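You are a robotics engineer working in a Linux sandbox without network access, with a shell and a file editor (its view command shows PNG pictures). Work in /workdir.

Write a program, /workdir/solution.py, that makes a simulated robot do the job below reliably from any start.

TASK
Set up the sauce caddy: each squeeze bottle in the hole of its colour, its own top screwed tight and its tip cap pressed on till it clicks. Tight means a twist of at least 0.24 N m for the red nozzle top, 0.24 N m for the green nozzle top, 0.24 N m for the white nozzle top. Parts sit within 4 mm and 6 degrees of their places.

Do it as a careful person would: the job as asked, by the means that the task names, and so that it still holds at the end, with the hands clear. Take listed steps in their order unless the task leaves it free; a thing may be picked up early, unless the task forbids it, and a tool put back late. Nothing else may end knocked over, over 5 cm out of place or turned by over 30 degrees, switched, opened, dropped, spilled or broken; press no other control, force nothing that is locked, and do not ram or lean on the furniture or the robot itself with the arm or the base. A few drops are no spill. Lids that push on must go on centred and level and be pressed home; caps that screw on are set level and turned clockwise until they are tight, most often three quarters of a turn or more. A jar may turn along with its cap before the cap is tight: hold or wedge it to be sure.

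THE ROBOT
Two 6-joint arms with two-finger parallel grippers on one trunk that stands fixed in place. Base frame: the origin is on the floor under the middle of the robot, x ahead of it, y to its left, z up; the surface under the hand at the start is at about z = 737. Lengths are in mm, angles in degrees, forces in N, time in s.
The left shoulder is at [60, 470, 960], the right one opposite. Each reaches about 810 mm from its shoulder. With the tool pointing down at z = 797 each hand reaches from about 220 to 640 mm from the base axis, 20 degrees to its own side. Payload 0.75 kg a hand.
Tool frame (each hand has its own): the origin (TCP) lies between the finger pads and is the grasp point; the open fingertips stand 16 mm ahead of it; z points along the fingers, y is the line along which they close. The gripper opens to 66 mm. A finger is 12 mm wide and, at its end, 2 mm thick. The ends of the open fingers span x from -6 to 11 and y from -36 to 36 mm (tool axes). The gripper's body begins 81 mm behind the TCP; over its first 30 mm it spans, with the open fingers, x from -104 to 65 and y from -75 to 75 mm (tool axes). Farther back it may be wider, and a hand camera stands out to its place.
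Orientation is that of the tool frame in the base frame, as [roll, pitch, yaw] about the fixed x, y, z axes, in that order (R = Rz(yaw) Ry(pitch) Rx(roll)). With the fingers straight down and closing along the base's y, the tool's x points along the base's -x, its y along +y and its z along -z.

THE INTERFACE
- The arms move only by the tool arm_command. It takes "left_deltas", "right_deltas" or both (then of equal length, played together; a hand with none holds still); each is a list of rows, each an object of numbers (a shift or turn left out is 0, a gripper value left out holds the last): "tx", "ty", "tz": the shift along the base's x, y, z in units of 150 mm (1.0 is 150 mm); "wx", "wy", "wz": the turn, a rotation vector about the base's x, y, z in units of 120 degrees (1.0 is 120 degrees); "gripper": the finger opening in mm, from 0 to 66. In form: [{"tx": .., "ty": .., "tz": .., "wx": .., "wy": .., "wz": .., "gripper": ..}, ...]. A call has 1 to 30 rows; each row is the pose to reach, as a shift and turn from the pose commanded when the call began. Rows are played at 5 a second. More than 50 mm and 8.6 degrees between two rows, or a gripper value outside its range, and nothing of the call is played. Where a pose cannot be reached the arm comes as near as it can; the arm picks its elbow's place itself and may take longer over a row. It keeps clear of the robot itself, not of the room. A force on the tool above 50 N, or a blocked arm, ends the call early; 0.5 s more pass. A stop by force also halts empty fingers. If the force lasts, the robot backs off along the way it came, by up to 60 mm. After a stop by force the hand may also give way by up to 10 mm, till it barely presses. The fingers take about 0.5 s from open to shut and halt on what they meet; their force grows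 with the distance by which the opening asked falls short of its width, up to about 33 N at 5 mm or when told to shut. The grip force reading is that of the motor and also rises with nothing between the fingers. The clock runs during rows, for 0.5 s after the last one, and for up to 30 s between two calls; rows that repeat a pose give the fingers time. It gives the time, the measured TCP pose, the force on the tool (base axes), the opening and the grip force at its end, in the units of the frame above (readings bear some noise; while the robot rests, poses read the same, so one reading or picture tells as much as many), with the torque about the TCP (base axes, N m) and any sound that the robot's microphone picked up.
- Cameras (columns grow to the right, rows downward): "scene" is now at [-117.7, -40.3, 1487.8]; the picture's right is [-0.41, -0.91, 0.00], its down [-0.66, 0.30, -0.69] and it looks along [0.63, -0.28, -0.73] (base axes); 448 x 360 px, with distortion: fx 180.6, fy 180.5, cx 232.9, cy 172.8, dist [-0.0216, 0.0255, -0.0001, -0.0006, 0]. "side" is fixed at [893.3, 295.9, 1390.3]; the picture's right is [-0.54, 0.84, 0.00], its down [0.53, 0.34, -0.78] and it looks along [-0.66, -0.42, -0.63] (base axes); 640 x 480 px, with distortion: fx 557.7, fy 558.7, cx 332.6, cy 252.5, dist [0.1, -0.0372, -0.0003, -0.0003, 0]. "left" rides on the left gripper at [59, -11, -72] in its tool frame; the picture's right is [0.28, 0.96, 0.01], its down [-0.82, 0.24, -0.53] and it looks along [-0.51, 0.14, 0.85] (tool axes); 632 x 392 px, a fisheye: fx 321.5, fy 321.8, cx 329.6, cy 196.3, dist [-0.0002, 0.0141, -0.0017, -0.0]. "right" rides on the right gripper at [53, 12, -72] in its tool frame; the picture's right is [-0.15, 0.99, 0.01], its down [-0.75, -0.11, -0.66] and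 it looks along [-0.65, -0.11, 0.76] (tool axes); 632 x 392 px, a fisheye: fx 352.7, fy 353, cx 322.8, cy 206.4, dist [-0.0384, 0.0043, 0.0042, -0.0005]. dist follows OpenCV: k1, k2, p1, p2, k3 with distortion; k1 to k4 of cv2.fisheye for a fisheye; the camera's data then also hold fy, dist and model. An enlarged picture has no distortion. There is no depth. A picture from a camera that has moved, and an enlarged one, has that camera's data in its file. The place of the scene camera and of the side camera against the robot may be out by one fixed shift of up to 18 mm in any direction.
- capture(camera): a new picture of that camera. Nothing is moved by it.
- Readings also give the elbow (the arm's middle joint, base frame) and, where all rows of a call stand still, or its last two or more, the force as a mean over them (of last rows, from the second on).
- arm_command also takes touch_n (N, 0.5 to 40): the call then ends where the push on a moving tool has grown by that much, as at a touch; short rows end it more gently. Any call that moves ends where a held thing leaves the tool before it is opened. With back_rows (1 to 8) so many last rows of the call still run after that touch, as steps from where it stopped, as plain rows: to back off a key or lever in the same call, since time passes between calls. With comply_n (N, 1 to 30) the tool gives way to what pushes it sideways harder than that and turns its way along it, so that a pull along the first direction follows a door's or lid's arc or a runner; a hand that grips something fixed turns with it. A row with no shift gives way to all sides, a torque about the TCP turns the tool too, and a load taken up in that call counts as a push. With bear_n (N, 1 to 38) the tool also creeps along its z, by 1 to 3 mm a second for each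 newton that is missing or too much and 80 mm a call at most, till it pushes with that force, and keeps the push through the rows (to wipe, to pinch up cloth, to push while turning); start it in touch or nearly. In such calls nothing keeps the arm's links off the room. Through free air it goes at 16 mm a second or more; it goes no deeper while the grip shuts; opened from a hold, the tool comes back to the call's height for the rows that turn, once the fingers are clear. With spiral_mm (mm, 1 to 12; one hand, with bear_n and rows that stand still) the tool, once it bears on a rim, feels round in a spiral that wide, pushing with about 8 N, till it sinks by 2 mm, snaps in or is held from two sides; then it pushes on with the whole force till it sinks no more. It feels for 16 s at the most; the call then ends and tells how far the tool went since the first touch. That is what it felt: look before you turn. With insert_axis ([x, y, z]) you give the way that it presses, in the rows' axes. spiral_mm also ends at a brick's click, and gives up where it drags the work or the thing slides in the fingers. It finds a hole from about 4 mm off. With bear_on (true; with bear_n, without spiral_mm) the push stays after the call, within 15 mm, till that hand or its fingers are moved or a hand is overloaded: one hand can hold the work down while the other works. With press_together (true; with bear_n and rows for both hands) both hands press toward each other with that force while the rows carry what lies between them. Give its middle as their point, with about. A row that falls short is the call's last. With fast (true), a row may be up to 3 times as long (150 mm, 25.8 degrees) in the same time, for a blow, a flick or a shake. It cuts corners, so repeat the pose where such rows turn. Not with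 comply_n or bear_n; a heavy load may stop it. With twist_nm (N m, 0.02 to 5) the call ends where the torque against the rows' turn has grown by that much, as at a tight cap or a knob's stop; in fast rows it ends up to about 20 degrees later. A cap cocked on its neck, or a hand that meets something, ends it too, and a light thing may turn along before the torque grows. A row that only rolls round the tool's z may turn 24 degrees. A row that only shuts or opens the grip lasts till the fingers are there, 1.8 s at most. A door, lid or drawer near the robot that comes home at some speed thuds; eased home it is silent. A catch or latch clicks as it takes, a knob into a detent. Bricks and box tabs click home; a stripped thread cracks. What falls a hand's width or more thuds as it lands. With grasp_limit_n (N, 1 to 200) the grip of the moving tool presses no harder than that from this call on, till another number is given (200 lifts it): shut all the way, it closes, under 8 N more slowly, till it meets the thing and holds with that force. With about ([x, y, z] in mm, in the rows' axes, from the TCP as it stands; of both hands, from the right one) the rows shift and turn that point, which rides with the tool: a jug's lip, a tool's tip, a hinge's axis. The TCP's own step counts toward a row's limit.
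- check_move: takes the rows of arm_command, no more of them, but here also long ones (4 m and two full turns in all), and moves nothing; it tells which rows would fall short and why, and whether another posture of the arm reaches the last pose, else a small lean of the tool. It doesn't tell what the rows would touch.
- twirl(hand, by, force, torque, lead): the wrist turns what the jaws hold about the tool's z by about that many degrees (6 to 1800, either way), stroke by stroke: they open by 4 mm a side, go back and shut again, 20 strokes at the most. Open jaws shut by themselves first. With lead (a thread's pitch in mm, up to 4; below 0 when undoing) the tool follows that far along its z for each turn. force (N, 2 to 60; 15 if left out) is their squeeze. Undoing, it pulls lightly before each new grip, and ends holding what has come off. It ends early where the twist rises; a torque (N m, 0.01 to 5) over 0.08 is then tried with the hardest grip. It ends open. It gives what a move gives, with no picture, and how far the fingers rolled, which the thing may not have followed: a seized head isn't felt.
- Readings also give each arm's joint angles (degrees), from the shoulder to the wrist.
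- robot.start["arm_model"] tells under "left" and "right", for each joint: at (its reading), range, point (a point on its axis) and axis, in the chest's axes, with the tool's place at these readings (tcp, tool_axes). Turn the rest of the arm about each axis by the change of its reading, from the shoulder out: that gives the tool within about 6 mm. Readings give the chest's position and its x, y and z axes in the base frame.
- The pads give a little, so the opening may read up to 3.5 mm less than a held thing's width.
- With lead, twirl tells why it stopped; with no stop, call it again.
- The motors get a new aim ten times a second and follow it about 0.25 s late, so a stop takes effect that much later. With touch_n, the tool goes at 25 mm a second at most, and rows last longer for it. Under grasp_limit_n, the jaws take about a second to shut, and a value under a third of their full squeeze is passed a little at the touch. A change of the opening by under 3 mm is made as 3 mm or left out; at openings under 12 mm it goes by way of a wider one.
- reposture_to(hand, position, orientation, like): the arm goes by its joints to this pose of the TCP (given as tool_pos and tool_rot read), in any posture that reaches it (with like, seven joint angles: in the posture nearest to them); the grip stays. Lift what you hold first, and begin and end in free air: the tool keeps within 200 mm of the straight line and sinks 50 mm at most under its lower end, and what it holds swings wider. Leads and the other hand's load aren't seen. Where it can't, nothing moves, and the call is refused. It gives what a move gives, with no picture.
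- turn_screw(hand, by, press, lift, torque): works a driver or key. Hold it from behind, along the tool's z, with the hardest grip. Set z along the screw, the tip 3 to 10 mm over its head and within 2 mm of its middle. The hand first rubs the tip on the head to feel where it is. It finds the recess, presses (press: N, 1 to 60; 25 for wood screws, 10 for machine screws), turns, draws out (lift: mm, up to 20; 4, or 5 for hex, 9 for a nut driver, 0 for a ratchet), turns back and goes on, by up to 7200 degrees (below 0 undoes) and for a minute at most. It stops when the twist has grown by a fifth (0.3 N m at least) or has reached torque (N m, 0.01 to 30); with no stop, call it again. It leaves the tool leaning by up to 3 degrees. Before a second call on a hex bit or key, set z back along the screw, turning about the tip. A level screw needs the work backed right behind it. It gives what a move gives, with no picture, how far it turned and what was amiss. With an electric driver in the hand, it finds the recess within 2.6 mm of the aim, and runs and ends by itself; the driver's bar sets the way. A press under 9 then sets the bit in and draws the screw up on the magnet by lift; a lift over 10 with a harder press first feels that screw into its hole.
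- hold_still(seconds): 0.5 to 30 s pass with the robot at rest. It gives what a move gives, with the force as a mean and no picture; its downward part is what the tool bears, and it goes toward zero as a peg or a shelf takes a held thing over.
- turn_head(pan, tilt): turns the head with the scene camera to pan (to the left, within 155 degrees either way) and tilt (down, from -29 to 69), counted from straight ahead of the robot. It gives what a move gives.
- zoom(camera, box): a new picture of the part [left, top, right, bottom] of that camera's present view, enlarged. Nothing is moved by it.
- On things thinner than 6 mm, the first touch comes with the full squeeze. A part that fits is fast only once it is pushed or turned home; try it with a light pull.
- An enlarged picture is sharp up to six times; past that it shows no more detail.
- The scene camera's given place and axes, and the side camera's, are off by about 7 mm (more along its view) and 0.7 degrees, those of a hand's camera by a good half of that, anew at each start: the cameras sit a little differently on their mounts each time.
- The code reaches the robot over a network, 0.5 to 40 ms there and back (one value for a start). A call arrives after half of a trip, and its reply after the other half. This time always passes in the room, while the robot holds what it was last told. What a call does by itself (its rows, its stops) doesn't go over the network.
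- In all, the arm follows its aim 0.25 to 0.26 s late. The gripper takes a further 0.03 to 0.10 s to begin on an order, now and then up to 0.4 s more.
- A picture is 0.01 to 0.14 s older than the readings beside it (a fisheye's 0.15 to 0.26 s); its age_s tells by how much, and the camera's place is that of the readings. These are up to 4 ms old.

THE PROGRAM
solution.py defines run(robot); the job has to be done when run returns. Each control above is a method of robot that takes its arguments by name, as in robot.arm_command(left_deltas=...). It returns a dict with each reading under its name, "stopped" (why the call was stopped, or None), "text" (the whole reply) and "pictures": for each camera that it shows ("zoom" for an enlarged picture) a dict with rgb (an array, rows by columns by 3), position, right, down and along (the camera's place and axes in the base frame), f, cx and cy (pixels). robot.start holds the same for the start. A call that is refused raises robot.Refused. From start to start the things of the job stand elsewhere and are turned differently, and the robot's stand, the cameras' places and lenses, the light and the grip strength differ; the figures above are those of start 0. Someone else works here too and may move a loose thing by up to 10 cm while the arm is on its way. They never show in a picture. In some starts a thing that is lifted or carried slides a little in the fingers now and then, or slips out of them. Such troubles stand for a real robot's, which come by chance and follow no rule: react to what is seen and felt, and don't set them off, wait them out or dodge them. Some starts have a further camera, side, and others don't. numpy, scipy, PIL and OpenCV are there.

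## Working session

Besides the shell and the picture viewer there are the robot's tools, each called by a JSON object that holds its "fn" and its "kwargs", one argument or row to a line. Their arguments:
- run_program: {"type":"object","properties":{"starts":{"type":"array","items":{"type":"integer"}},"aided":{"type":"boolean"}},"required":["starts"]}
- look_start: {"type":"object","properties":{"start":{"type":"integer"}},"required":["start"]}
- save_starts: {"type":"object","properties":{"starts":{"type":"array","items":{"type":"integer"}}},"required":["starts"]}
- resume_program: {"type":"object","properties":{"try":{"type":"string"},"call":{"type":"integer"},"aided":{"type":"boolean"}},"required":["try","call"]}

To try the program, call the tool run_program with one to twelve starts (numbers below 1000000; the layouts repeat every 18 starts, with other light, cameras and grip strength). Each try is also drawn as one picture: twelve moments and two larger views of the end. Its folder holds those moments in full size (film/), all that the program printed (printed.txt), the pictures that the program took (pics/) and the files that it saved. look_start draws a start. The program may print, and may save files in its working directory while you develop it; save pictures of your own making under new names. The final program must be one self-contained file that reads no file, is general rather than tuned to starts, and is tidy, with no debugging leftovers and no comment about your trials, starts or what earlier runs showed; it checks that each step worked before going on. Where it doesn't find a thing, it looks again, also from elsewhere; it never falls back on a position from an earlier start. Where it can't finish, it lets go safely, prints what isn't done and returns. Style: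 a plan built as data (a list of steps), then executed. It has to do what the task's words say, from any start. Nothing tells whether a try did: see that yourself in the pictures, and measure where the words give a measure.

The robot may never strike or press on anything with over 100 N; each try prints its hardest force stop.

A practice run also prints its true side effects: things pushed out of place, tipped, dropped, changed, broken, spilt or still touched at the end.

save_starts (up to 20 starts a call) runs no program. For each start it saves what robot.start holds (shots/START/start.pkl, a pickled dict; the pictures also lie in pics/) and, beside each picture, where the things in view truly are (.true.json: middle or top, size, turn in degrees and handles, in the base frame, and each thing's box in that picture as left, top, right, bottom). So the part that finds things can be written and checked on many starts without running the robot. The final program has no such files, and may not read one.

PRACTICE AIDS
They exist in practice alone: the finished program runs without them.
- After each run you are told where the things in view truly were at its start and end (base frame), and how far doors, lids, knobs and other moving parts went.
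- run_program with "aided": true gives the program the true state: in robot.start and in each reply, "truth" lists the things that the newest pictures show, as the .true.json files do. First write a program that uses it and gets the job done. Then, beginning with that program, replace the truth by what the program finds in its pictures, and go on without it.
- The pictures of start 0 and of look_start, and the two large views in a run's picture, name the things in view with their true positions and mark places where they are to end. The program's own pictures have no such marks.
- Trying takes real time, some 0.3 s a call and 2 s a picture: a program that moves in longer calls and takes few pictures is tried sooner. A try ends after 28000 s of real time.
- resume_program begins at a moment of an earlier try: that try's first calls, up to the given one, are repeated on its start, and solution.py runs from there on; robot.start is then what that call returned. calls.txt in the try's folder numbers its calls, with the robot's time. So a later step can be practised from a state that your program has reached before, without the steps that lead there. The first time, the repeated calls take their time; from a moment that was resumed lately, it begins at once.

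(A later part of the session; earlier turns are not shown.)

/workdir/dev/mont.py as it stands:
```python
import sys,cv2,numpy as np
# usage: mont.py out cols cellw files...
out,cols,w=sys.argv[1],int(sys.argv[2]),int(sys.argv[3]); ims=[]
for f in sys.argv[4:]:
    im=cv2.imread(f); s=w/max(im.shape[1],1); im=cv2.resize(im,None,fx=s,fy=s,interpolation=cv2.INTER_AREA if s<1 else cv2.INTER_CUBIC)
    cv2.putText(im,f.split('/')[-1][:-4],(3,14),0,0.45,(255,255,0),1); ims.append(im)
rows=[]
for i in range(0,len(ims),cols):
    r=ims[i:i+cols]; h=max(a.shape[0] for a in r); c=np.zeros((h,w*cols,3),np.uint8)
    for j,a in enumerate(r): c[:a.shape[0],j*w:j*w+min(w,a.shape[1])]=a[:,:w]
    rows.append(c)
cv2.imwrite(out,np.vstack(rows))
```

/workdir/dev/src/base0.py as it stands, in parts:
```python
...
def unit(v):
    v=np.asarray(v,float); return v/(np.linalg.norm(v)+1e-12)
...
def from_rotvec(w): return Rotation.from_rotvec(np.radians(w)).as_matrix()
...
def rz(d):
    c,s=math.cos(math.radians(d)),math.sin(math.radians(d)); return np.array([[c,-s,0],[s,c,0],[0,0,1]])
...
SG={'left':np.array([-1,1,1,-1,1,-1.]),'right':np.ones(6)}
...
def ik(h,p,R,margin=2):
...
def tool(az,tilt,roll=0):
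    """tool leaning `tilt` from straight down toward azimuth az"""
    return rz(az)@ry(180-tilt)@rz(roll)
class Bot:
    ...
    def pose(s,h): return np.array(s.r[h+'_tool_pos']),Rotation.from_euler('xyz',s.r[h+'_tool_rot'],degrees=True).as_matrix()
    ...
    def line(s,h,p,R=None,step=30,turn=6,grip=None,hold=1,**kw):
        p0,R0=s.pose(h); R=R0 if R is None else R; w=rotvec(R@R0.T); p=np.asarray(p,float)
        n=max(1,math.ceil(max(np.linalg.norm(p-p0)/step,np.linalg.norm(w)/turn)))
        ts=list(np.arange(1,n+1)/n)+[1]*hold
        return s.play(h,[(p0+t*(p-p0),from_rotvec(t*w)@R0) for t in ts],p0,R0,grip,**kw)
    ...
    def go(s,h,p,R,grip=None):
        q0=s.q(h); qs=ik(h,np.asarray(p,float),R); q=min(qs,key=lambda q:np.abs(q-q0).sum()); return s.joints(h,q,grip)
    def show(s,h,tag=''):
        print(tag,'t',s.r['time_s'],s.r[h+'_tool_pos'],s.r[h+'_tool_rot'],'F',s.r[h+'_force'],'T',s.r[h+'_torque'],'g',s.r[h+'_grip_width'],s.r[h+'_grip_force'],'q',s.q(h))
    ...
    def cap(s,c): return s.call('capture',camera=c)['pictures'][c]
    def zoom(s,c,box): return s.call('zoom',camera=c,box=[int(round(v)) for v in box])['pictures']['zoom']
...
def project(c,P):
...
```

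```bash
cd /workdir; cat > dev/util.py <<'E'
import pickle,sys,glob
exec(open('/workdir/dev/src/base0.py').read())
def load(run):
    d=glob.glob(f'/workdir/runs/{int(run):03d}_*')[0]; out=[]
    with open(d+'/log.pkl','rb') as f:
        while True:
            try: n,kw,r=pickle.load(f)
            except EOFError: break
            for p in r['pictures'].values(): p['rgb']=cv2.imdecode(p['rgb'],1)[...,::-1].copy()
            out.append((n,kw,r))
    return out
def rpose(st,h): return np.array(st[h+'_tool_pos']),Rotation.from_euler('xyz',st[h+'_tool_rot'],degrees=True).as_matrix()
def rq(st,h): return np.delete(np.array(st[h+'_joint angles']),2)*SG[h]
E
cat > dev/a1.py <<'E'
exec(open('/workdir/dev/util.py').read())
L=load(3); h='right'; p,R=rpose(L[0][2],h); qp=None
for n,kw,r in L[1:]:
    if n=='arm_command' and h+'_deltas' in kw:
        w=kw[h+'_deltas'][-1]; p=p+150*np.array([w.get(k,0) for k in('tx','ty','tz')]); R=from_rotvec(120*np.array([w.get(k,0) for k in('wx','wy','wz')]))@R
        q=rq(r,h); qc=min(ik(h,p,R),key=lambda a:abs(a-q).sum()); qm=min(ik(h,*rpose(r,h)),key=lambda a:abs(a-q).sum())
        if qp is not None: print('dcmd',qc-qp[0],'dq',qm-qp[1],'lag',qc-qm)
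        qp=qc,qm
E
python3 dev/a1.py | sed 's/  */ /g' | awk 'NR<32 || NR>50'
```

```text
dcmd [ 0.27 3.95 13.13 -0.29 -17.65 0.06] dq [ 0.49 3.22 13.5 -0.41 -18.48 -0.07] lag [ 0.11 1.2 -0.8 -0.17 0.31 0.17]
dcmd [-0.22 0.72 -0.32 0.15 0.79 0.03] dq [ 0.02 0.68 -0.01 -0.02 0.04 0.23] lag [-0.12 1.25 -1.11 0. 1.07 -0.03]
dcmd [-0.24 0.03 -0.29 0.16 0.74 -0.19] dq [-0.32 0.17 0. 0.42 0.68 -0.45] lag [-0.04 1.1 -1.4 -0.26 1.13 0.23]
dcmd [ 0.08 -0.14 -0.29 -0.25 0.06 0.25] dq [-0.01 0.05 -0.49 -0.28 0.67 0.47] lag [ 0.05 0.91 -1.21 -0.22 0.52 0.01]
dcmd [-0.1 0.11 -0.19 -0. 0.08 -0.1 ] dq [0. 0. 0. 0. 0. 0.] lag [-0.05 1.02 -1.4 -0.22 0.6 -0.08]
dcmd [-0.1 0.11 -0.19 -0. 0.08 -0.1 ] dq [ 0. 0.1 -0.22 0. 0.11 0. ] lag [-0.15 1.02 -1.37 -0.23 0.57 -0.18]
dcmd [-0.1 0.11 -0.19 -0. 0.08 -0.1 ] dq [-0.07 0.25 -0.41 0. 0.16 0.03] lag [-0.17 0.88 -1.15 -0.23 0.49 -0.31]
dcmd [-0.1 0.11 -0.19 -0. 0.08 -0.1 ] dq [-0.1 0.03 -0.03 -0. -0. -0. ] lag [-0.16 0.97 -1.31 -0.23 0.57 -0.4 ]
dcmd [-0.1 0.11 -0.19 -0. 0.08 -0.1 ] dq [0. 0. 0. 0. 0. 0.] lag [-0.26 1.08 -1.51 -0.23 0.65 -0.49]
dcmd [ 0.1 -0.11 0.19 0. -0.08 0.1 ] dq [0. 0. 0. 0. 0. 0.] lag [-0.16 0.97 -1.31 -0.23 0.57 -0.4 ]
dcmd [ 0.1 -0.11 0.19 0. -0.08 0.1 ] dq [0. 0. 0. 0. 0. 0.] lag [-0.07 0.85 -1.12 -0.23 0.49 -0.3 ]
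dcmd [ 0.1 -0.11 0.19 0. -0.08 0.1 ] dq [0. 0. 0. 0. 0. 0.] lag [ 0.03 0.74 -0.93 -0.23 0.41 -0.21]
dcmd [ 0.1 -0.11 0.19 0. -0.08 0.1 ] dq [ 0.05 -0.01 0.02 -0. -0.01 -0.05] lag [ 0.07 0.64 -0.76 -0.22 0.33 -0.06]
dcmd [ 0.1 -0.11 0.19 0. -0.08 0.1 ] dq [ 0.04 0. -0. 0. 0. 0.04] lag [ 0.13 0.53 -0.57 -0.22 0.25 -0.01]
dcmd [ 0.1 -0.11 0.19 0. -0.08 0.1 ] dq [ 0.22 0.01 0.06 -0.09 0.04 0.25] lag [ 0. 0.41 -0.44 -0.13 0.14 -0.16]
dcmd [ 0.1 -0.11 0.19 0. -0.08 0.1 ] dq [0. 0. 0. 0. 0. 0.] lag [ 0.1 0.3 -0.25 -0.13 0.06 -0.06]
dcmd [ 0.1 -0.11 0.19 0. -0.08 0.1 ] dq [ 0.01 -0.01 0.17 0.03 0.03 0.01] lag [ 0.18 0.2 -0.24 -0.16 -0.05 0.03]
dcmd [-0.1 0.11 -0.19 -0. 0.08 -0.1 ] dq [ 0.01 0.02 -0.03 0. 0.01 0.01] lag [ 0.08 0.29 -0.4 -0.16 0.01 -0.07]
dcmd [-0.1 0.11 -0.19 -0. 0.08 -0.1 ] dq [0. 0. 0. 0. 0. 0.] lag [-0.02 0.4 -0.58 -0.16 0.09 -0.17]
dcmd [-0.1 0.11 -0.19 -0. 0.08 -0.1 ] dq [0. 0. 0. 0. 0. 0.] lag [-0.11 0.51 -0.77 -0.16 0.17 -0.27]
dcmd [ 0.06 0.17 -0.29 0. 0.12 0.06] dq [ 0.01 -0.07 0.11 -0.01 -0.13 0.01] lag [-0.05 0.76 -1.17 -0.15 0.43 -0.21]
dcmd [ 0.06 0.17 -0.29 0. 0.12 0.06] dq [0. 0. 0. 0. 0. 0.] lag [ 0.01 0.92 -1.46 -0.15 0.55 -0.15]
dcmd [ 0.06 0.17 -0.29 0. 0.12 0.06] dq [-0.02 0.14 -0.49 0.08 0.13 -0.04] lag [ 0.09 0.95 -1.26 -0.22 0.54 -0.05]
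dcmd [ 0.06 0.17 -0.29 0. 0.12 0.06] dq [ 0.01 0.02 -0.03 0. 0.01 0.01] lag [ 0.14 1.1 -1.53 -0.22 0.65 0.01]
dcmd [ 0.06 0.17 -0.29 0. 0.12 0.06] dq [-0. 0.35 -0.4 -0. 0.05 -0. ] lag [ 0.21 0.92 -1.42 -0.22 0.72 0.07]
dcmd [-0.06 -0.17 0.29 -0. -0.12 -0.06] dq [ 0.01 0.02 -0.03 0. 0.01 0.01] lag [ 0.14 0.73 -1.1 -0.22 0.59 -0. ]
dcmd [-0.06 -0.17 0.29 -0. -0.12 -0.06] dq [-0.01 -0.02 0.03 -0. -0.01 -0.01] lag [ 0.08 0.58 -0.83 -0.22 0.47 -0.06]
dcmd [-0.06 -0.17 0.29 -0. -0.12 -0.06] dq [ 0. 0.01 0.01 -0. -0.02 0. ] lag [ 0.02 0.41 -0.55 -0.22 0.37 -0.12]
dcmd [-0.06 -0.17 0.29 -0. -0.12 -0.06] dq [ 0.03 0.08 0.13 -0.06 0.11 0.04] lag [-0.07 0.16 -0.39 -0.16 0.14 -0.22]
dcmd [-0.06 -0.17 0.29 -0. -0.12 -0.06] dq [-0.07 -0.07 0.54 0.02 -0.27 -0.08] lag [-0.06 0.06 -0.64 -0.19 0.29 -0.21]
dcmd [-0.06 -0.17 0.29 -0. -0.12 -0.06] dq [ 0. -0.02 0.06 0. -0.04 0. ] lag [-0.13 -0.08 -0.41 -0.19 0.21 -0.28]
dcmd [ 0. -0.06 -0.09 0. 0.16 -0. ] dq [0. 0. 0. 0. 0. 0.] lag [ 0.09 0.08 -0.64 -0.17 0.36 -0.06]
dcmd [ 0. -0.06 -0.1 0. 0.16 -0. ] dq [-0.01 -0.02 0.03 -0. -0.01 -0.01] lag [ 0.09 0.04 -0.76 -0.17 0.53 -0.06]
dcmd [-0.11 -0.29 0.5 0.29 -0.62 -0.19] dq [ 0.04 -0.03 0.13 0.12 -0.02 0. ] lag [-0.05 -0.22 -0.39 -0. -0.08 -0.25]
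dcmd [-0.11 -0.29 0.5 0.29 -0.62 -0.2 ] dq [-0.06 0.05 0.4 0.3 -0.58 -0.15] lag [-0.1 -0.56 -0.3 -0.01 -0.12 -0.3 ]
dcmd [-0.11 -0.29 0.49 0.29 -0.62 -0.2 ] dq [-0.15 -0.02 0.75 0.4 -0.87 -0.28] lag [-0.07 -0.82 -0.55 -0.12 0.13 -0.23]
dcmd [-0.11 -0.28 0.49 0.3 -0.62 -0.21] dq [-0.09 0.04 0.22 0.3 -0.39 -0.09] lag [-0.09 -1.14 -0.28 -0.13 -0.11 -0.35]
dcmd [ 0.11 0.28 -0.49 -0.3 0.62 0.21] dq [-0. 0. 0.22 0.01 -0.12 -0.01] lag [ 0.03 -0.86 -0.99 -0.44 0.64 -0.13]
dcmd [ 0.11 0.29 -0.49 -0.29 0.62 0.2 ] dq [ 0.07 -0.05 0.07 -0.52 0.04 0.23] lag [ 0.07 -0.52 -1.55 -0.21 1.22 -0.16]
dcmd [ 0.11 0.29 -0.5 -0.29 0.62 0.2 ] dq [ 0.06 0.01 -0.4 -0.25 0.92 0.15] lag [ 0.12 -0.25 -1.64 -0.25 0.92 -0.11]
dcmd [ 0.11 0.29 -0.5 -0.29 0.62 0.19] dq [-0.04 -0.02 -0.48 -0.08 0.72 -0.11] lag [ 0.26 0.07 -1.66 -0.45 0.83 0.2 ]
dcmd [ 0.11 0.29 -0.5 -0.28 0.63 0.19] dq [ 0.07 -0. -0.35 -0.19 0.48 0.13] lag [ 0.3 0.36 -1.8 -0.54 0.98 0.25]
dcmd [ 0.11 0.3 -0.5 -0.28 0.63 0.18] dq [ 0.13 0.01 -0.85 -0.3 0.88 0.21] lag [ 0.28 0.65 -1.45 -0.51 0.72 0.22]
dcmd [-0.11 -0.3 0.5 0.28 -0.63 -0.18] dq [ 0.06 0.01 -0.03 -0.1 0.04 -0.02] lag [ 0.11 0.35 -0.92 -0.13 0.06 0.06]
dcmd [-0.11 -0.29 0.5 0.28 -0.63 -0.19] dq [-0. 0. -0.03 0.24 -0.6 0.04] lag [ 0.01 0.05 -0.38 -0.08 0.03 -0.17]
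dcmd [ 0. -0. 0. -0.01 -0. -0.49] dq [ 0.04 -0. 0.3 0.08 -0.41 -0.38] lag [-0.04 0.05 -0.68 -0.17 0.44 -0.29]
dcmd [ 0. -0. 0. -0.01 -0. -0.49] dq [-0.04 -0.04 0.18 0.2 -0.15 -0.7 ] lag [ 0.01 0.1 -0.86 -0.38 0.59 -0.08]
dcmd [ 0. -0. 0. -0.01 -0. -0.49] dq [-0.02 0.06 0.02 -0.2 0.04 -0.16] lag [ 0.03 0.03 -0.87 -0.18 0.55 -0.42]
dcmd [ 0. -0. 0. -0.01 -0. -0.5 ] dq [-0.01 -0. 0.02 0.19 -0.04 -1.07] lag [ 0.05 0.03 -0.89 -0.38 0.58 0.15]
dcmd [-0. 0. -0. 0.01 0. 0.5 ] dq [ 0.02 -0. -0.02 -0.2 0.04 0.38] lag [ 0.02 0.04 -0.87 -0.17 0.55 0.27]
dcmd [-0. 0. -0. 0.01 0. 0.49] dq [-0.02 -0. 0.02 0.21 -0.04 0.21] lag [ 0.04 0.04 -0.9 -0.37 0.59 0.55]
dcmd [-0. 0. -0. 0.01 0. 0.49] dq [ 0.02 0. -0.02 -0.19 0.04 0.97] lag [ 0.03 0.04 -0.88 -0.18 0.55 0.08]
dcmd [-0. 0. -0. 0.01 0. 0.49] dq [ 0. -0. 0.02 0.11 -0.03 0.17] lag [ 0.02 0.04 -0.9 -0.28 0.59 0.4 ]
dcmd [-0. 0. -0. 0.01 0. 0.49] dq [-0.04 0.02 -0.04 -0.09 0.03 0.58] lag [ 0.06 0.02 -0.86 -0.18 0.56 0.31]
dcmd [-0. 0. -0. 0.01 0. 0.49] dq [ 0.01 -0.02 0.03 0.11 -0.03 0.28] lag [ 0.05 0.04 -0.9 -0.28 0.59 0.53]
dcmd [ 0. -0. 0. -0.01 -0. -0.49] dq [ 0.02 0.01 -0.02 -0.21 0.03 -0.02] lag [ 0.03 0.02 -0.87 -0.08 0.55 0.05]
dcmd [ 0. -0. 0. -0.01 -0. -0.49] dq [-0.02 -0.01 0.02 0.2 -0.03 -0.48] lag [ 0.05 0.03 -0.89 -0.29 0.58 0.03]
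dcmd [-24.05 -37.96 32.88 -0.09 4.11 25.66] dq [-23.37 -36.91 31.44 -0.6 4.61 26.16] lag [-0.62 -1.02 0.55 0.23 0.09 -0.47]
dcmd [ -1.19 -0.91 1.2 0.86 -0.14 -60.94] dq [ -2.11 -1.07 1.28 1.91 0.48 -61.71] lag [ 0.31 -0.86 0.47 -0.83 -0.54 0.3 ]
dcmd [ 0.27 -0.28 0.44 0.05 -1.39 -60.12] dq [ -0.01 -0.09 0.06 0.21 -0.24 -60.17] lag [ 0.59 -1.04 0.85 -0.99 -1.68 0.35]
dcmd [ 0.04 2.48 -2.55 0.37 3.28 179.56] dq [ 1.43 1. -1.91 -1.69 2.44 180.5 ] lag [-0.8 0.43 0.21 1.07 -0.85 -0.59]
dcmd [ 0.07 -1.53 2.73 -0.5 -4.16 61.04] dq [-0.13 -0.02 1.23 -0.2 -2.35 60.82] lag [-0.61 -1.08 1.71 0.78 -2.66 -0.36]
dcmd [ 15.58 11.36 -3.69 1.39 -5.5 -104.99] dq [ 15.12 9.27 -1.5 1.55 -7.41 -104.56] lag [-0.15 1.01 -0.48 0.61 -0.75 -0.78]
dcmd [ -17.48 16. -22.8 -2.13 6.14 -137.59] dq [ -17.83 16.91 -23.42 -0.41 6.7 -138.71] lag [ 0.2 0.1 0.15 -1.11 -1.32 0.34]
dcmd [-19.21 -10.67 15.23 -0.87 -6.23 1.44] dq [-19.47 -8.53 14.22 -0.6 -5.69 0.56] lag [ 0.46 -2.03 1.16 -1.38 -1.86 1.22]
dcmd [ 46.88 18.83 -30.82 -1.37 14.77 97.2 ] dq [ 47.31 15.65 -28.15 -2.46 12.22 98.21] lag [ 0.03 1.15 -1.51 -0.29 0.69 0.21]
dcmd [-1.07 0.37 1.35 2.73 -2.98 78.58] dq [-0.4 1.37 -0.44 1.31 -1.5 79.1 ] lag [-0.64 0.15 0.28 1.13 -0.79 -0.3 ]
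dcmd [ -21.7 -26.68 44.9 12.94 -45.89 -110.32] dq [ -22.47 -25.5 45.31 15. -46.41 -111.34] lag [ 0.13 -1.03 -0.12 -0.92 -0.26 0.71]
dcmd [ 5.4 27.09 -45.54 -17.14 64.11 13.24] dq [ 5.24 25.27 -44.78 -17.45 63.45 13.91] lag [ 0.28 0.79 -0.88 -0.62 0.4 0.04]
```

```bash
cd /workdir; cat >> dev/src/base0.py <<'E'
def cmask(rgb,col):
    r,g,b=[rgb[...,i].astype(float) for i in range(3)]
    if col=='red': return (r>1.7*g)&(r>1.5*b)&(r>40)
    if col=='green': return (g>1.25*r)&(g>1.15*b)&(g>25)
    return (b>0.72*r)&(b>120)
def blob_near(c,col,P,mina=30):
    n,lab,st,ce=cv2.connectedComponentsWithStats(cmask(c['rgb'],col).astype(np.uint8)); uv=project(c,P)[0]
    i=min((i for i in range(1,n) if st[i,4]>mina),key=lambda i:np.linalg.norm(ce[i]-uv)); return st[i],ce[i]
def zoom_blob(b,h,col,P,minw=105):
    c=b.cap(h); st,ce=blob_near(c,col,P); w=max(minw,1.25*st[2],1.25*st[3]*1.0)/2; x,y=st[0]+st[2]/2,st[1]+st[3]/2
    z=b.zoom(h,[max(0,x-w),max(0,y-w),min(631,x+w),min(391,y+w)]); print('zoom',col,w,z['rgb'].shape,z['f'],'off',ce-project(c,P)[0]); return z
def look_pose(P,R,dist,x=5):
    """tool pose with P on the camera's line of sight a little past the fingertips"""
    d=unit([x-52,0,69+35.]); return np.asarray(P,float)-R@(np.array([52,0,-69.])+dist*d)
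E
cat > dev/e2.py <<'E'
def run(robot):
    b=Bot(robot); T={t['name']:np.array(t['centre']) for t in robot.start['truth']}
    b.go('left',[300,400,1130],tool(-20,0)); b.go('right',[300,-400,1130],tool(20,0))
    h='right'
    for name,col,az,tilt,dist in [('green nozzle top','green',0,0,190),('green nozzle top','green',0,30,180),('green tip cap','green',13,0,170),('green tip cap','green',103,0,170),('green tip cap','green',-77,10,170),('red tip cap','red',54,0,170),('red tip cap','red',144,0,170),('red nozzle top','red',55,40,170)]:
        R=tool(az,tilt); p=look_pose(T[name],R,dist); b.line(h,b.pose(h)[0]*[1,1,0]+[0,0,950]); b.go(h,[p[0],p[1],930],R); b.line(h,p,R); b.show(h,name); zoom_blob(b,h,col,T[name])
    b.line(h,b.pose(h)[0]*[1,1,0]+[0,0,1000]); b.go('right',[300,-400,1130],tool(20,0))
    h='left'
    for name,col,az,tilt,dist in [('green squeeze bottle','green',-45,0,260),('green squeeze bottle','green',-45,40,240),('green squeeze bottle','green',-45,55,240)]:
        R=tool(az,tilt); p=look_pose(T[name],R,dist); b.line(h,b.pose(h)[0]*[1,1,0]+[0,0,1000]); b.go(h,[p[0],p[1],1000],R); b.line(h,p,R); b.show(h,name); zoom_blob(b,h,col,T[name])
    b.line(h,b.pose(h)[0]*[1,1,0]+[0,0,1050]); b.go('left',[300,400,1130],tool(-20,0))
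    h='right'; name='wooden sauce caddy'
    for az,tilt,dist in [(-9,-10,300),(0,25,300),(50,20,300)]:
        R=tool(az,tilt); p=look_pose(T[name],R,dist,25); b.go(h,p,R); b.show(h,name); c=b.cap(h); uv=project(c,T[name])[0]
        b.zoom(h,[max(0,uv[0]-200),max(0,uv[1]-110),min(631,uv[0]+200),min(391,uv[1]+110)])
E
cat dev/src/base0.py dev/e2.py > solution.py
```

```text
(no output)
```

{"fn": "run_program", "kwargs": {
  "starts": [0],
  "aided": true
}}

```text
start 0: the program crashed; ended at 82 s after 61 calls; force stops 0; side effects: none; picture: runs/004_start0/film.png
truly, at the start (base frame, mm): wooden sauce caddy middle [468.0, -115.0, 780.0], turned -99.0 degrees; red squeeze bottle middle [530.0, 109.0, 813.0], turned -104.0 degrees; green squeeze bottle middle [370.0, 162.0, 813.0], turned -96.0 degrees; white squeeze bottle middle [612.0, 82.0, 813.0], turned 138.0 degrees; red nozzle top middle [350.0, -72.0, 770.0], turned -143.0 degrees; red tip cap middle [408.0, -294.0, 754.0], turned 54.0 degrees; green nozzle top middle [391.0, -493.0, 770.0], turned -129.0 degrees; green tip cap middle [321.0, -468.0, 754.0], turned 103.0 degrees; white nozzle top middle [266.0, -218.0, 770.0], turned 95.0 degrees; white tip cap middle [297.0, -342.0, 754.0], turned 141.0 degrees; yellow drying board middle [415.0, -99.0, 742.0], turned -104.0 degrees; sauce caddy leaflet middle [680.0, -240.0, 869.0], turned -104.0 degrees
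truly, at the end (base frame, mm): wooden sauce caddy middle [494.0, -131.0, 780.0], turned -99.0 degrees; red squeeze bottle middle [530.0, 109.0, 813.0], turned -104.0 degrees; green squeeze bottle middle [370.0, 162.0, 813.0], turned -96.0 degrees; white squeeze bottle middle [612.0, 82.0, 813.0], turned 138.0 degrees; red nozzle top middle [350.0, -72.0, 770.0], turned -143.0 degrees; red tip cap middle [409.0, -295.0, 753.0], turned -33.0 degrees; green nozzle top middle [391.0, -493.0, 770.0], turned -129.0 degrees; green tip cap middle [322.0, -468.0, 753.0], turned 16.0 degrees; white nozzle top middle [266.0, -218.0, 770.0], turned 95.0 degrees; white tip cap middle [298.0, -341.0, 753.0], turned 53.0 degrees
f [16.99  0.71]
green tip cap t 26.9 [329.6, -485.5, 844.8] [-179.3, -0.1, -76.9] F [1.7, -1.4, 5.6] T [0.05, 0.31, 0.01] g 66.0 0.0 q [  -3.4   -0.2  136.1    0.1   43.3 -106.6]
zoom green 52.5 (632, 632, 3) 1953.9 off [11.01 20.99]
green tip cap t 36.6 [314.4, -437.7, 837.7] [179.3, 10.0, 102.7] F [1.5, -0.6, 5.9] T [-0.12, 0.29, -0.1] g 66.0 0.0 q [ 15.   -0.6 139.6 -15.1  41.8 103.6]
zoom green 52.5 (632, 632, 3) 1854.0 off [-15.05   4.65]
red tip cap t 44.8 [400.7, -306.9, 843.7] [-179.9, 0.2, -125.6] F [2.9, 0.0, 4.7] T [-0.12, 0.29, -0.03] g 66.0 0.1 q [ 25.6  16.5 112.1   0.   51.2 -28.9]
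zoom red 52.5 (632, 632, 3) 1839.5 off [12.32  1.31]
red tip cap t 51.6 [424.9, -304.4, 843.3] [-179.5, -0.1, -35.8] F [2.4, 0.1, 4.9] T [-0.1, 0.33, -0.02] g 66.0 0.0 q [  24.3   19.9  106.6    0.2   53.  -120. ]
zoom red 52.5 (632, 632, 3) 1943.1 off [11.21 13.45]
red nozzle top t 59.0 [312.3, -127.8, 839.5] [179.9, 42.1, -125.0] F [0.8, 1.3, 5.0] T [-0.31, 0.14, 0.01] g 66.0 0.1 q [ 52.9  13.2 133.5  -9.6  -8.8   7.9]
zoom red 63.125 (632, 632, 3) 1358.9 off [-64.53  -4.18]
green squeeze bottle t 68.1 [333.2, 197.7, 985.4] [-179.9, 0.3, 135.1] F [1.1, 0.3, 3.5] T [0.16, 0.26, -0.03] g 66.0 0.1 q [-44.9   6.4  96.4  -0.1  77.    0.1]
zoom green 52.5 (632, 632, 3) 1858.9 off [-4.27  0.94]
green squeeze bottle t 72.7 [277.9, 257.4, 905.4] [179.8, 41.2, 135.0] F [1.4, -0.6, 6.3] T [0.22, 0.18, -0.06] g 66.0 0.1 q [-44.  -19.6 153.2  -4.6   5.3   5.3]
zoom green 92.5 (632, 632, 3) 989.9 off [-3.91 14.37]
green squeeze bottle t 77.2 [263.0, 267.3, 865.2] [180.0, 56.2, 134.8] F [0.6, -2.6, 8.5] T [0.19, 0.22, 0.07] g 66.0 0.2 q [-44.6  -4.7 168.    0.7 -39.4  -0.2]
zoom green 99.375 (632, 632, 3) 917.4 off [-1.7   7.65]
Traceback (most recent call last):
  File "solution.py", line 121, in run
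    R=tool(az,tilt); p=look_pose(T[name],R,dist,25); b.go(h,p,R); b.show(h,name); c=b.cap(h); uv=project(c,T[name])[0]
                                                     ~~~~^^^^^^^
  File "solution.py", line 77, in go
    q0=s.q(h); qs=ik(h,np.asarray(p,float),R); q=min(qs,key=lambda q:np.abs(q-q0).sum()); return s.joints(h,q,grip)
                                                 ~~~^^^^^^^^^^^^^^^^^^^^^^^^^^^^^^^^^^^^
ValueError: min() iterable argument is empty
```

```bash
cd /workdir; grep zoom runs/004_start0/printed.txt; python3 dev/mont.py dev/m.png 5 390 runs/004_start0/pics/*zoom.png
```

```text
zoom green 52.5 (632, 632, 3) 1735.7 off [ 19.84 -10.86]
zoom green 58.75 (632, 632, 3) 1596.6 off [  2.4  -11.97]
zoom green 52.5 (632, 632, 3) 1825.3 off [16.99  0.71]
zoom green 52.5 (632, 632, 3) 1953.9 off [11.01 20.99]
zoom green 52.5 (632, 632, 3) 1854.0 off [-15.05   4.65]
zoom red 52.5 (632, 632, 3) 1839.5 off [12.32  1.31]
zoom red 52.5 (632, 632, 3) 1943.1 off [11.21 13.45]
zoom red 63.125 (632, 632, 3) 1358.9 off [-64.53  -4.18]
zoom green 52.5 (632, 632, 3) 1858.9 off [-4.27  0.94]
zoom green 92.5 (632, 632, 3) 989.9 off [-3.91 14.37]
zoom green 99.375 (632, 632, 3) 917.4 off [-1.7   7.65]
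```

View /workdir/dev/m.png

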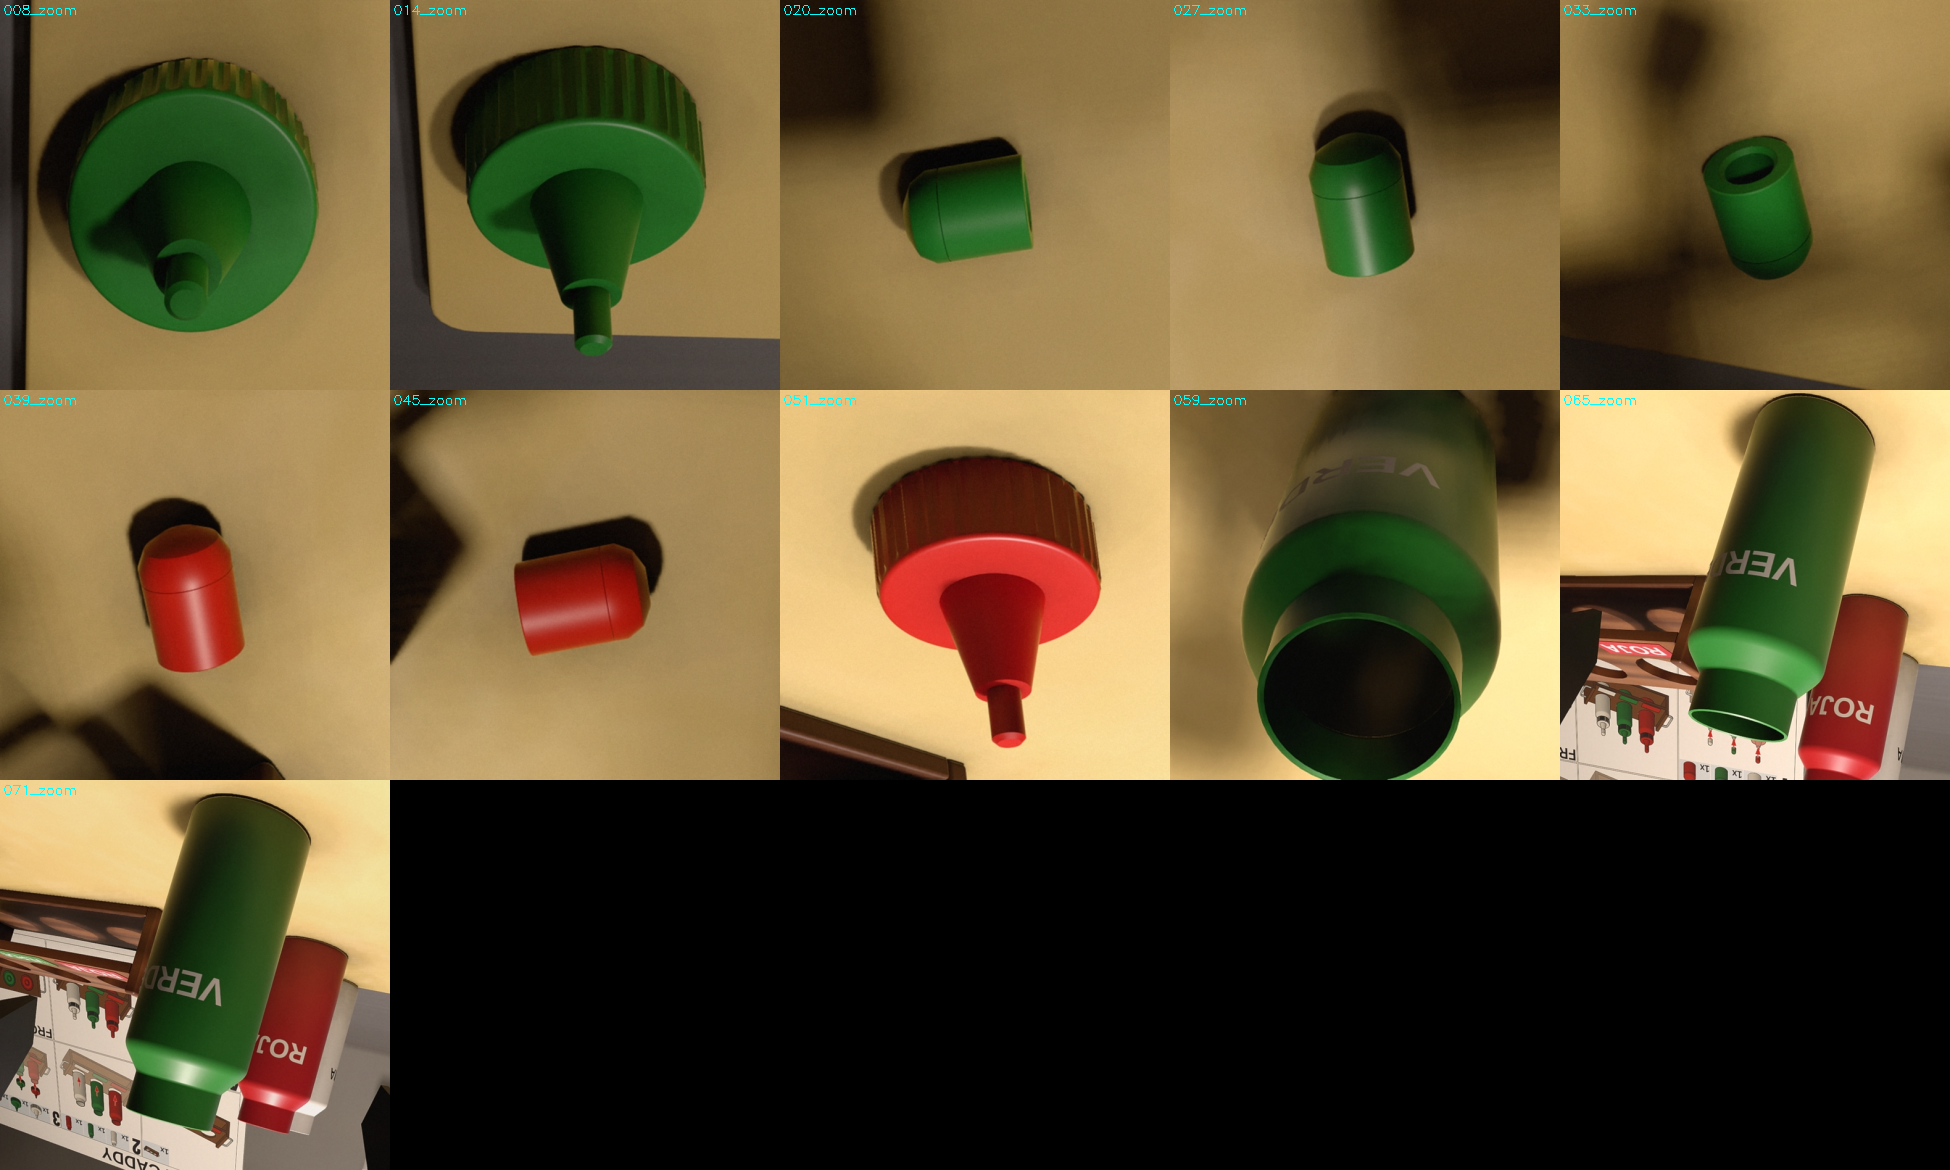

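```bash
cd /workdir; cat > dev/a2.py <<'E'
exec(open('/workdir/dev/util.py').read())
L=load(4); last=None
for i,(n,kw,r) in enumerate(L):
    c=[t['centre'] for t in r.get('truth',[]) if 'wooden' in t['name']]
    if c and c!=last: print(i,n,c,r['state']['time_s'] if 'time_s' in r['state'] else r.get('time_s'),r['state']['right_tool_pos'],r['state']['left_tool_pos']); last=c
    if 36<i<46 and n=='arm_command': print('   ',i,r['right_tool_pos'],r['right_force'],[l for l in r['text'].split('\n') if 'sound' in l])
E
python3 dev/a2.py
cat > dev/src/vis0.py <<'E'
from scipy import ndimage
from scipy.optimize import least_squares
class View:
    def __init__(s,pic):
        s.rgb=pic['rgb']; s.C=np.array(pic['position'],float)
        U,_,V=np.linalg.svd(np.array([pic['right'],pic['down'],pic['along']],float).T); s.R=U@V
        s.f=np.array([pic['f'],pic.get('fy',pic['f'])]); s.c=np.array([pic['cx'],pic['cy']]); s.k=pic.get('dist'); s.fish=pic.get('model')=='fisheye'
        s.size=np.array(s.rgb.shape[1::-1]); s._f={}
    def project(s,P):
        q=(np.asarray(P,float)-s.C)@s.R; k=s.k
        if s.fish:
            r=np.hypot(q[...,0],q[...,1])+1e-9; t=np.arctan2(r,q[...,2]); t2=t*t
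            return s.c+s.f*q[...,:2]*(t*(1+t2*(k[0]+t2*(k[1]+t2*(k[2]+t2*k[3]))))/r)[...,None]
        u=q[...,:2]/np.maximum(q[...,2:],1e-3)
        if k is not None:
            r2=np.minimum((u*u).sum(-1,keepdims=True),4); u=u*(1+r2*(k[0]+r2*k[1]))
        return s.c+s.f*u
    def ray(s,uv):
        d=(np.asarray(uv,float)-s.c)/s.f; rd=np.linalg.norm(d,axis=-1,keepdims=True)+1e-9; t=rd; k=s.k
        if k is not None:
            for _ in range(8):
                t2=t*t; t=rd/(1+t2*(k[0]+t2*(k[1]+(t2*(k[2]+t2*k[3]) if s.fish else 0))))
        a=t if s.fish else np.arctan(t)
        return np.concatenate([d/rd*np.sin(a),np.cos(a)],-1)@s.R.T
    def feat(s,sigma):
        if sigma not in s._f:
            L=np.log(cv2.GaussianBlur(s.rgb.astype(np.float32),(0,0),sigma)+12); m=L.mean(2,keepdims=True)
            s._f[sigma]=np.concatenate([m,1.5*(L-m)],2)
        return s._f[sigma]
def frame(a):
    a=unit(a); u=unit(np.cross(a,X if abs(a[0])<.8 else Y)); return np.stack([u,np.cross(a,u),a],1)
def outline(profile,rings,o,a,C,step):
    """points and tangents, in the world; also a tag per point"""
    F=frame(a); c=(C-o)@F; D=math.hypot(c[0],c[1]); F=F@rz(math.degrees(math.atan2(c[1],c[0]))); H=c[2]; P=[];T=[];G=[]
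    for j,(r,h,n) in enumerate(rings):
        ph=(np.arange(n)+.5)*2*np.pi/n
        P.append(np.stack([r*np.cos(ph),r*np.sin(ph),h+0*ph],1)); T.append(np.stack([-np.sin(ph),np.cos(ph),0*ph],1)); G+=[j]*n
    for j,((r0,h0),(r1,h1)) in enumerate(zip(profile,profile[1:])):
        n=step[j]
        if not n: continue
        cs=np.clip(((h1-h0)*r0+(r1-r0)*(H-h0))/((h1-h0)*D+1e-9),-1,1); t=(np.arange(n)+.5)/n
        for sg in(1,-1):
            sn=sg*math.sqrt(1-cs*cs); r=r0+t*(r1-r0)
            P.append(np.stack([r*cs,r*sn,h0+t*(h1-h0)],1)); T.append(np.tile(sg*unit([(r1-r0)*cs,(r1-r0)*sn,h1-h0]),(n,1))); G+=[100+j if abs(cs)<1 else -1]*n
    P=np.vstack(P);T=np.vstack(T);G=np.array(G)
    d=np.array([D,0,H])-P; d/=np.linalg.norm(d,axis=1,keepdims=True); pr=np.array(profile,float)
    Q=P[:,None]+d[:,None]*(np.linspace(.08,1,24)**2*math.hypot(2*pr[:,0].max(),np.ptp(pr[:,1])))[:,None]
    hid=(np.hypot(Q[...,0],Q[...,1])<np.interp(Q[...,2],pr[:,1],pr[:,0],left=0,right=0)-.12).any(1)
    return o+P@F.T,T@F.T,~hid&(G>=0),G
def normals(v,P,T):
    uv=v.project(P); t=v.project(P+.2*T)-uv; t/=np.linalg.norm(t,axis=1,keepdims=True)+1e-9
    return uv,np.stack([t[:,1],-t[:,0]],1)
def profile_edges(v,uv,n,rng,sigma):
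    s=np.arange(-rng-1,rng+2); t=np.stack([-n[:,1],n[:,0]],1); F=v.feat(sigma); acc=0
    for k in(-2,0,2):
        q=(uv[:,None]+k*sigma*t[:,None]+s[None,:,None]*n[:,None]).astype(np.float32)
        acc=acc+cv2.remap(F,q[...,0],q[...,1],cv2.INTER_LINEAR,borderMode=cv2.BORDER_REPLICATE)
    return s[1:-1],np.linalg.norm(acc[:,2:]-acc[:,:-2],axis=2)/6*sigma
def pick(s,g,spread):
    pk=(g[:,1:-1]>=g[:,:-2])&(g[:,1:-1]>g[:,2:]); sc=pk*np.sqrt(g[:,1:-1])*np.exp(-.5*(s[1:-1]/spread)**2); i=sc.argmax(1)+1; k=np.arange(len(i))
    a,b,c=g[k,i-1],g[k,i],g[k,i+1]; return s[i]+np.clip(.5*(a-c)/(a-2*b+c-1e-9),-.5,.5),b*pk[k,i-1]
def draw(v,P,vis,col=(0,255,255),im=None):
    im=np.ascontiguousarray(v.rgb[...,::-1]) if im is None else im
    for u in v.project(P[vis]): cv2.circle(im,(int(round(u[0]*8)),int(round(u[1]*8))),8,col,-1,cv2.LINE_AA,3)
    return im
E
cat > dev/geo.py <<'E'
exec(open('/workdir/dev/util.py').read()); exec(open('/workdir/dev/src/vis0.py').read())
L=load(4); Zs=[(View(r['pictures']['zoom']),r) for n,kw,r in L if n=='zoom']
def top(g):
    hs,rb,rc,hc,rt,ht,re,rs,rk=g
    return [(rk,0),(rk,hs-.6),(rs,hs),(rb,hs+.01),(rc,hc),(rt,hc+.01),(rt,ht),(re,47)],[(rk,0,40),(rs,hs,80),(rb,hs+.01,40),(rc,hc,30),(rt,ht,16),(re,47,16)],[10,0,0,14,0,8,0]
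def capm(g):
    h1,r2,h2,r3,h3,rb,r0=g
    return [(r0,0),(7,h1),(r2,h2),(r3,h3),(0,19)],[(r0,0,40),(rb,-.01,24),(7,h1,30),(r2,h2,0),(r3,h3,20)],[14,4,4,2]
def bot(g):
    h1,rn,h2,ri=g
    return [(27,0),(27,h1),(rn,h2),(rn,132)],[(27,0,40),(27,h1,40),(rn,h2,40),(rn,132,60),(ri,132.01,60)],[40,6,8]
def fitall(model,g0,items,col):
    g=np.array(g0,float); X0=[]
    for i,o,a,mid in items:
        v=Zs[i][0]; o=np.array(o,float); a=unit(a)
        m=ndimage.binary_opening(cmask(v.rgb,col(i)),iterations=2); lab,n=ndimage.label(m); m=lab==np.argmax(np.bincount(lab.ravel())[1:])+1
        ys,xs=np.nonzero(m); 
        for it in range(3):
            P,T,vis,G=outline(*model(g)[:2],o,a,v.C,model(g)[2]); uv=v.project(P[vis]); d=np.linalg.norm(o+a*mid-v.C)
            sc=np.ptp(uv[:,0])/np.ptp(xs); cen=(uv.min(0)+uv.max(0))/2; tg=np.array([xs.min()+xs.max(),2*ys.max()-np.ptp(uv[:,1])])/2
            o=o+d*(v.ray(tg)-v.ray(cen))+(sc-1)*(o+a*mid-v.C)*(model is top)
        X0.append(np.r_[o,a])
    x=np.concatenate(X0)
    for it,(rng,sig,free) in enumerate([(30,3,0),(30,3,0),(20,2,0),(20,2,0),(14,2,1),(10,1.5,1),(8,1.2,1),(6,1.,1),(4,1.,1),(4,1.,1)]):
        obs=[]
        for j,(i,*_) in enumerate(items):
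            v=Zs[i][0]; pr,ri,st=model(g); P,T,vis,G=outline(pr,ri,x[6*j:6*j+3],x[6*j+3:6*j+6],v.C,st); uv,n=normals(v,P,T)
            d,s=pick(*profile_edges(v,uv,n,rng,sig),rng/1.7); obs.append((uv+d[:,None]*n,n,vis*np.sqrt(s/(s+.03))*((uv>3)&(uv<v.size-3)).all(1)))
        def res(y):
            gg=y[len(x):] if free else g; pr,ri,st=model(gg); out=[(gg-g0)*.5]
            for j,(i,*_) in enumerate(items):
                v=Zs[i][0]; P=outline(pr,ri,y[6*j:6*j+3],y[6*j+3:6*j+6],v.C,st)[0]; t,n,w=obs[j]; out+=[w*((v.project(P)-t)*n).sum(1),[10*(np.linalg.norm(y[6*j+3:6*j+6])-1)]]
            return np.concatenate(out)
        r=least_squares(res,np.r_[x,g] if free else x,loss='cauchy',f_scale=rng/5,max_nfev=15); x=r.x[:len(x)]; g=r.x[len(x):] if free else g
    print(model.__name__,g,'med res',np.median(abs(r.fun[r.fun!=0]))); ims=[]
    for j,(i,o,a,_) in enumerate(items):
        v=Zs[i][0]; pr,ri,st=model(g); P,T,vis,G=outline(pr,ri,x[6*j:6*j+3],x[6*j+3:6*j+6],v.C,st); ims.append(draw(v,P,vis)); print(i,'pos err',x[6*j:6*j+3]-o,'axis',np.degrees(unit(x[6*j+3:6*j+6])-unit(a)))
    return ims
ims=fitall(top,[17,10.5,5,38,3,46,2.2,22.6,23],[(0,[391,-493,747],Z,20),(1,[391,-493,747],Z,20),(7,[350,-72,747],Z,20)],lambda i:'red' if i==7 else 'green')
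ag=-rz(106)@X; ar=-rz(57)@X
ims+=fitall(capm,[14,6.3,16,4,18.3,3.8,7],[(i,np.array([322,-468,754])-9.5*ag,ag,9.5) for i in(2,3,4)]+[(i,np.array([409,-295,754])-9.5*ar,ar,9.5) for i in(5,6)],lambda i:'red' if i>4 else 'green')
ims+=fitall(bot,[106,20,114,18.5],[(i,[370,162,747],Z,66) for i in(9,10)],lambda i:'green')
ims=[cv2.resize(a,(480,480),interpolation=cv2.INTER_AREA) for a in ims]; ims+=[ims[0]*0]*(12-len(ims))
cv2.imwrite('dev/m.png',np.vstack([np.hstack(ims[i:i+4]) for i in(0,4,8)]))
E
time python3 dev/geo.py
```

```text
0 start [[468.0, -115.0, 780.0]] 0.0 [437.2, -343.1, 1060.6] [351.6, 43.6, 975.0]
30 arm_command [[494.0, -131.0, 780.0]] 44.8 [400.7, -306.9, 843.7] [303.6, 397.8, 1137.1]
    38 [422.0, -307.2, 931.1] [0.8, 0.2, -6.6] []
    39 [314.8, -127.7, 934.1] [7.6, 9.5, -1.0] []
    40 [312.3, -127.8, 839.5] [0.8, 1.3, 5.0] []
    43 [306.7, -133.1, 860.0] [3.4, -1.2, -5.7] []
    44 [305.3, -392.4, 1138.2] [1.6, 1.4, -6.2] []
    45 [305.3, -392.4, 1138.3] [1.4, 1.8, -5.9] []
top [15.87 11.14  5.96 36.5   3.56 46.98  3.6  23.32 23.84] med res 0.4431874826610188
0 pos err [  5.12  12.68 -15.37] axis [ 2.25 -4.36 -0.21]
1 pos err [ 18.53   0.67 -10.51] axis [ 1.29 -2.   -0.05]
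7 pos err [ 38.05 -10.19  -4.38] axis [-1.02  2.07 -0.05]
capm [13.64  6.53 16.55  4.43 18.22  2.95  6.9 ] med res 0.42886866994795403
2 pos err [ 3.4   9.26 -9.97] axis [-1.26 -0.33 -1.35]
3 pos err [-7.55  6.5   4.82] axis [-0.44 -0.11 -1.17]
4 pos err [ -7.1  -11.83  -9.77] axis [-0.29 -0.07 -1.25]
5 pos err [-3.44  7.92 -6.81] axis [ 1.39 -0.55 -5.62]
6 pos err [-13.54   3.27  -5.3 ] axis [ 0.95 -0.6   0.82]
bot [106.48  19.03 115.91  17.73] med res 0.42834088312797025
9 pos err [ 0.92 -0.22 -6.87] axis [-0.06 -1.98 -0.03]
10 pos err [ 1.93 -0.41 -4.84] axis [-0.69 -1.89 -0.04]
real	0m14.662s
user	0m22.284s
sys	0m0.445s
```

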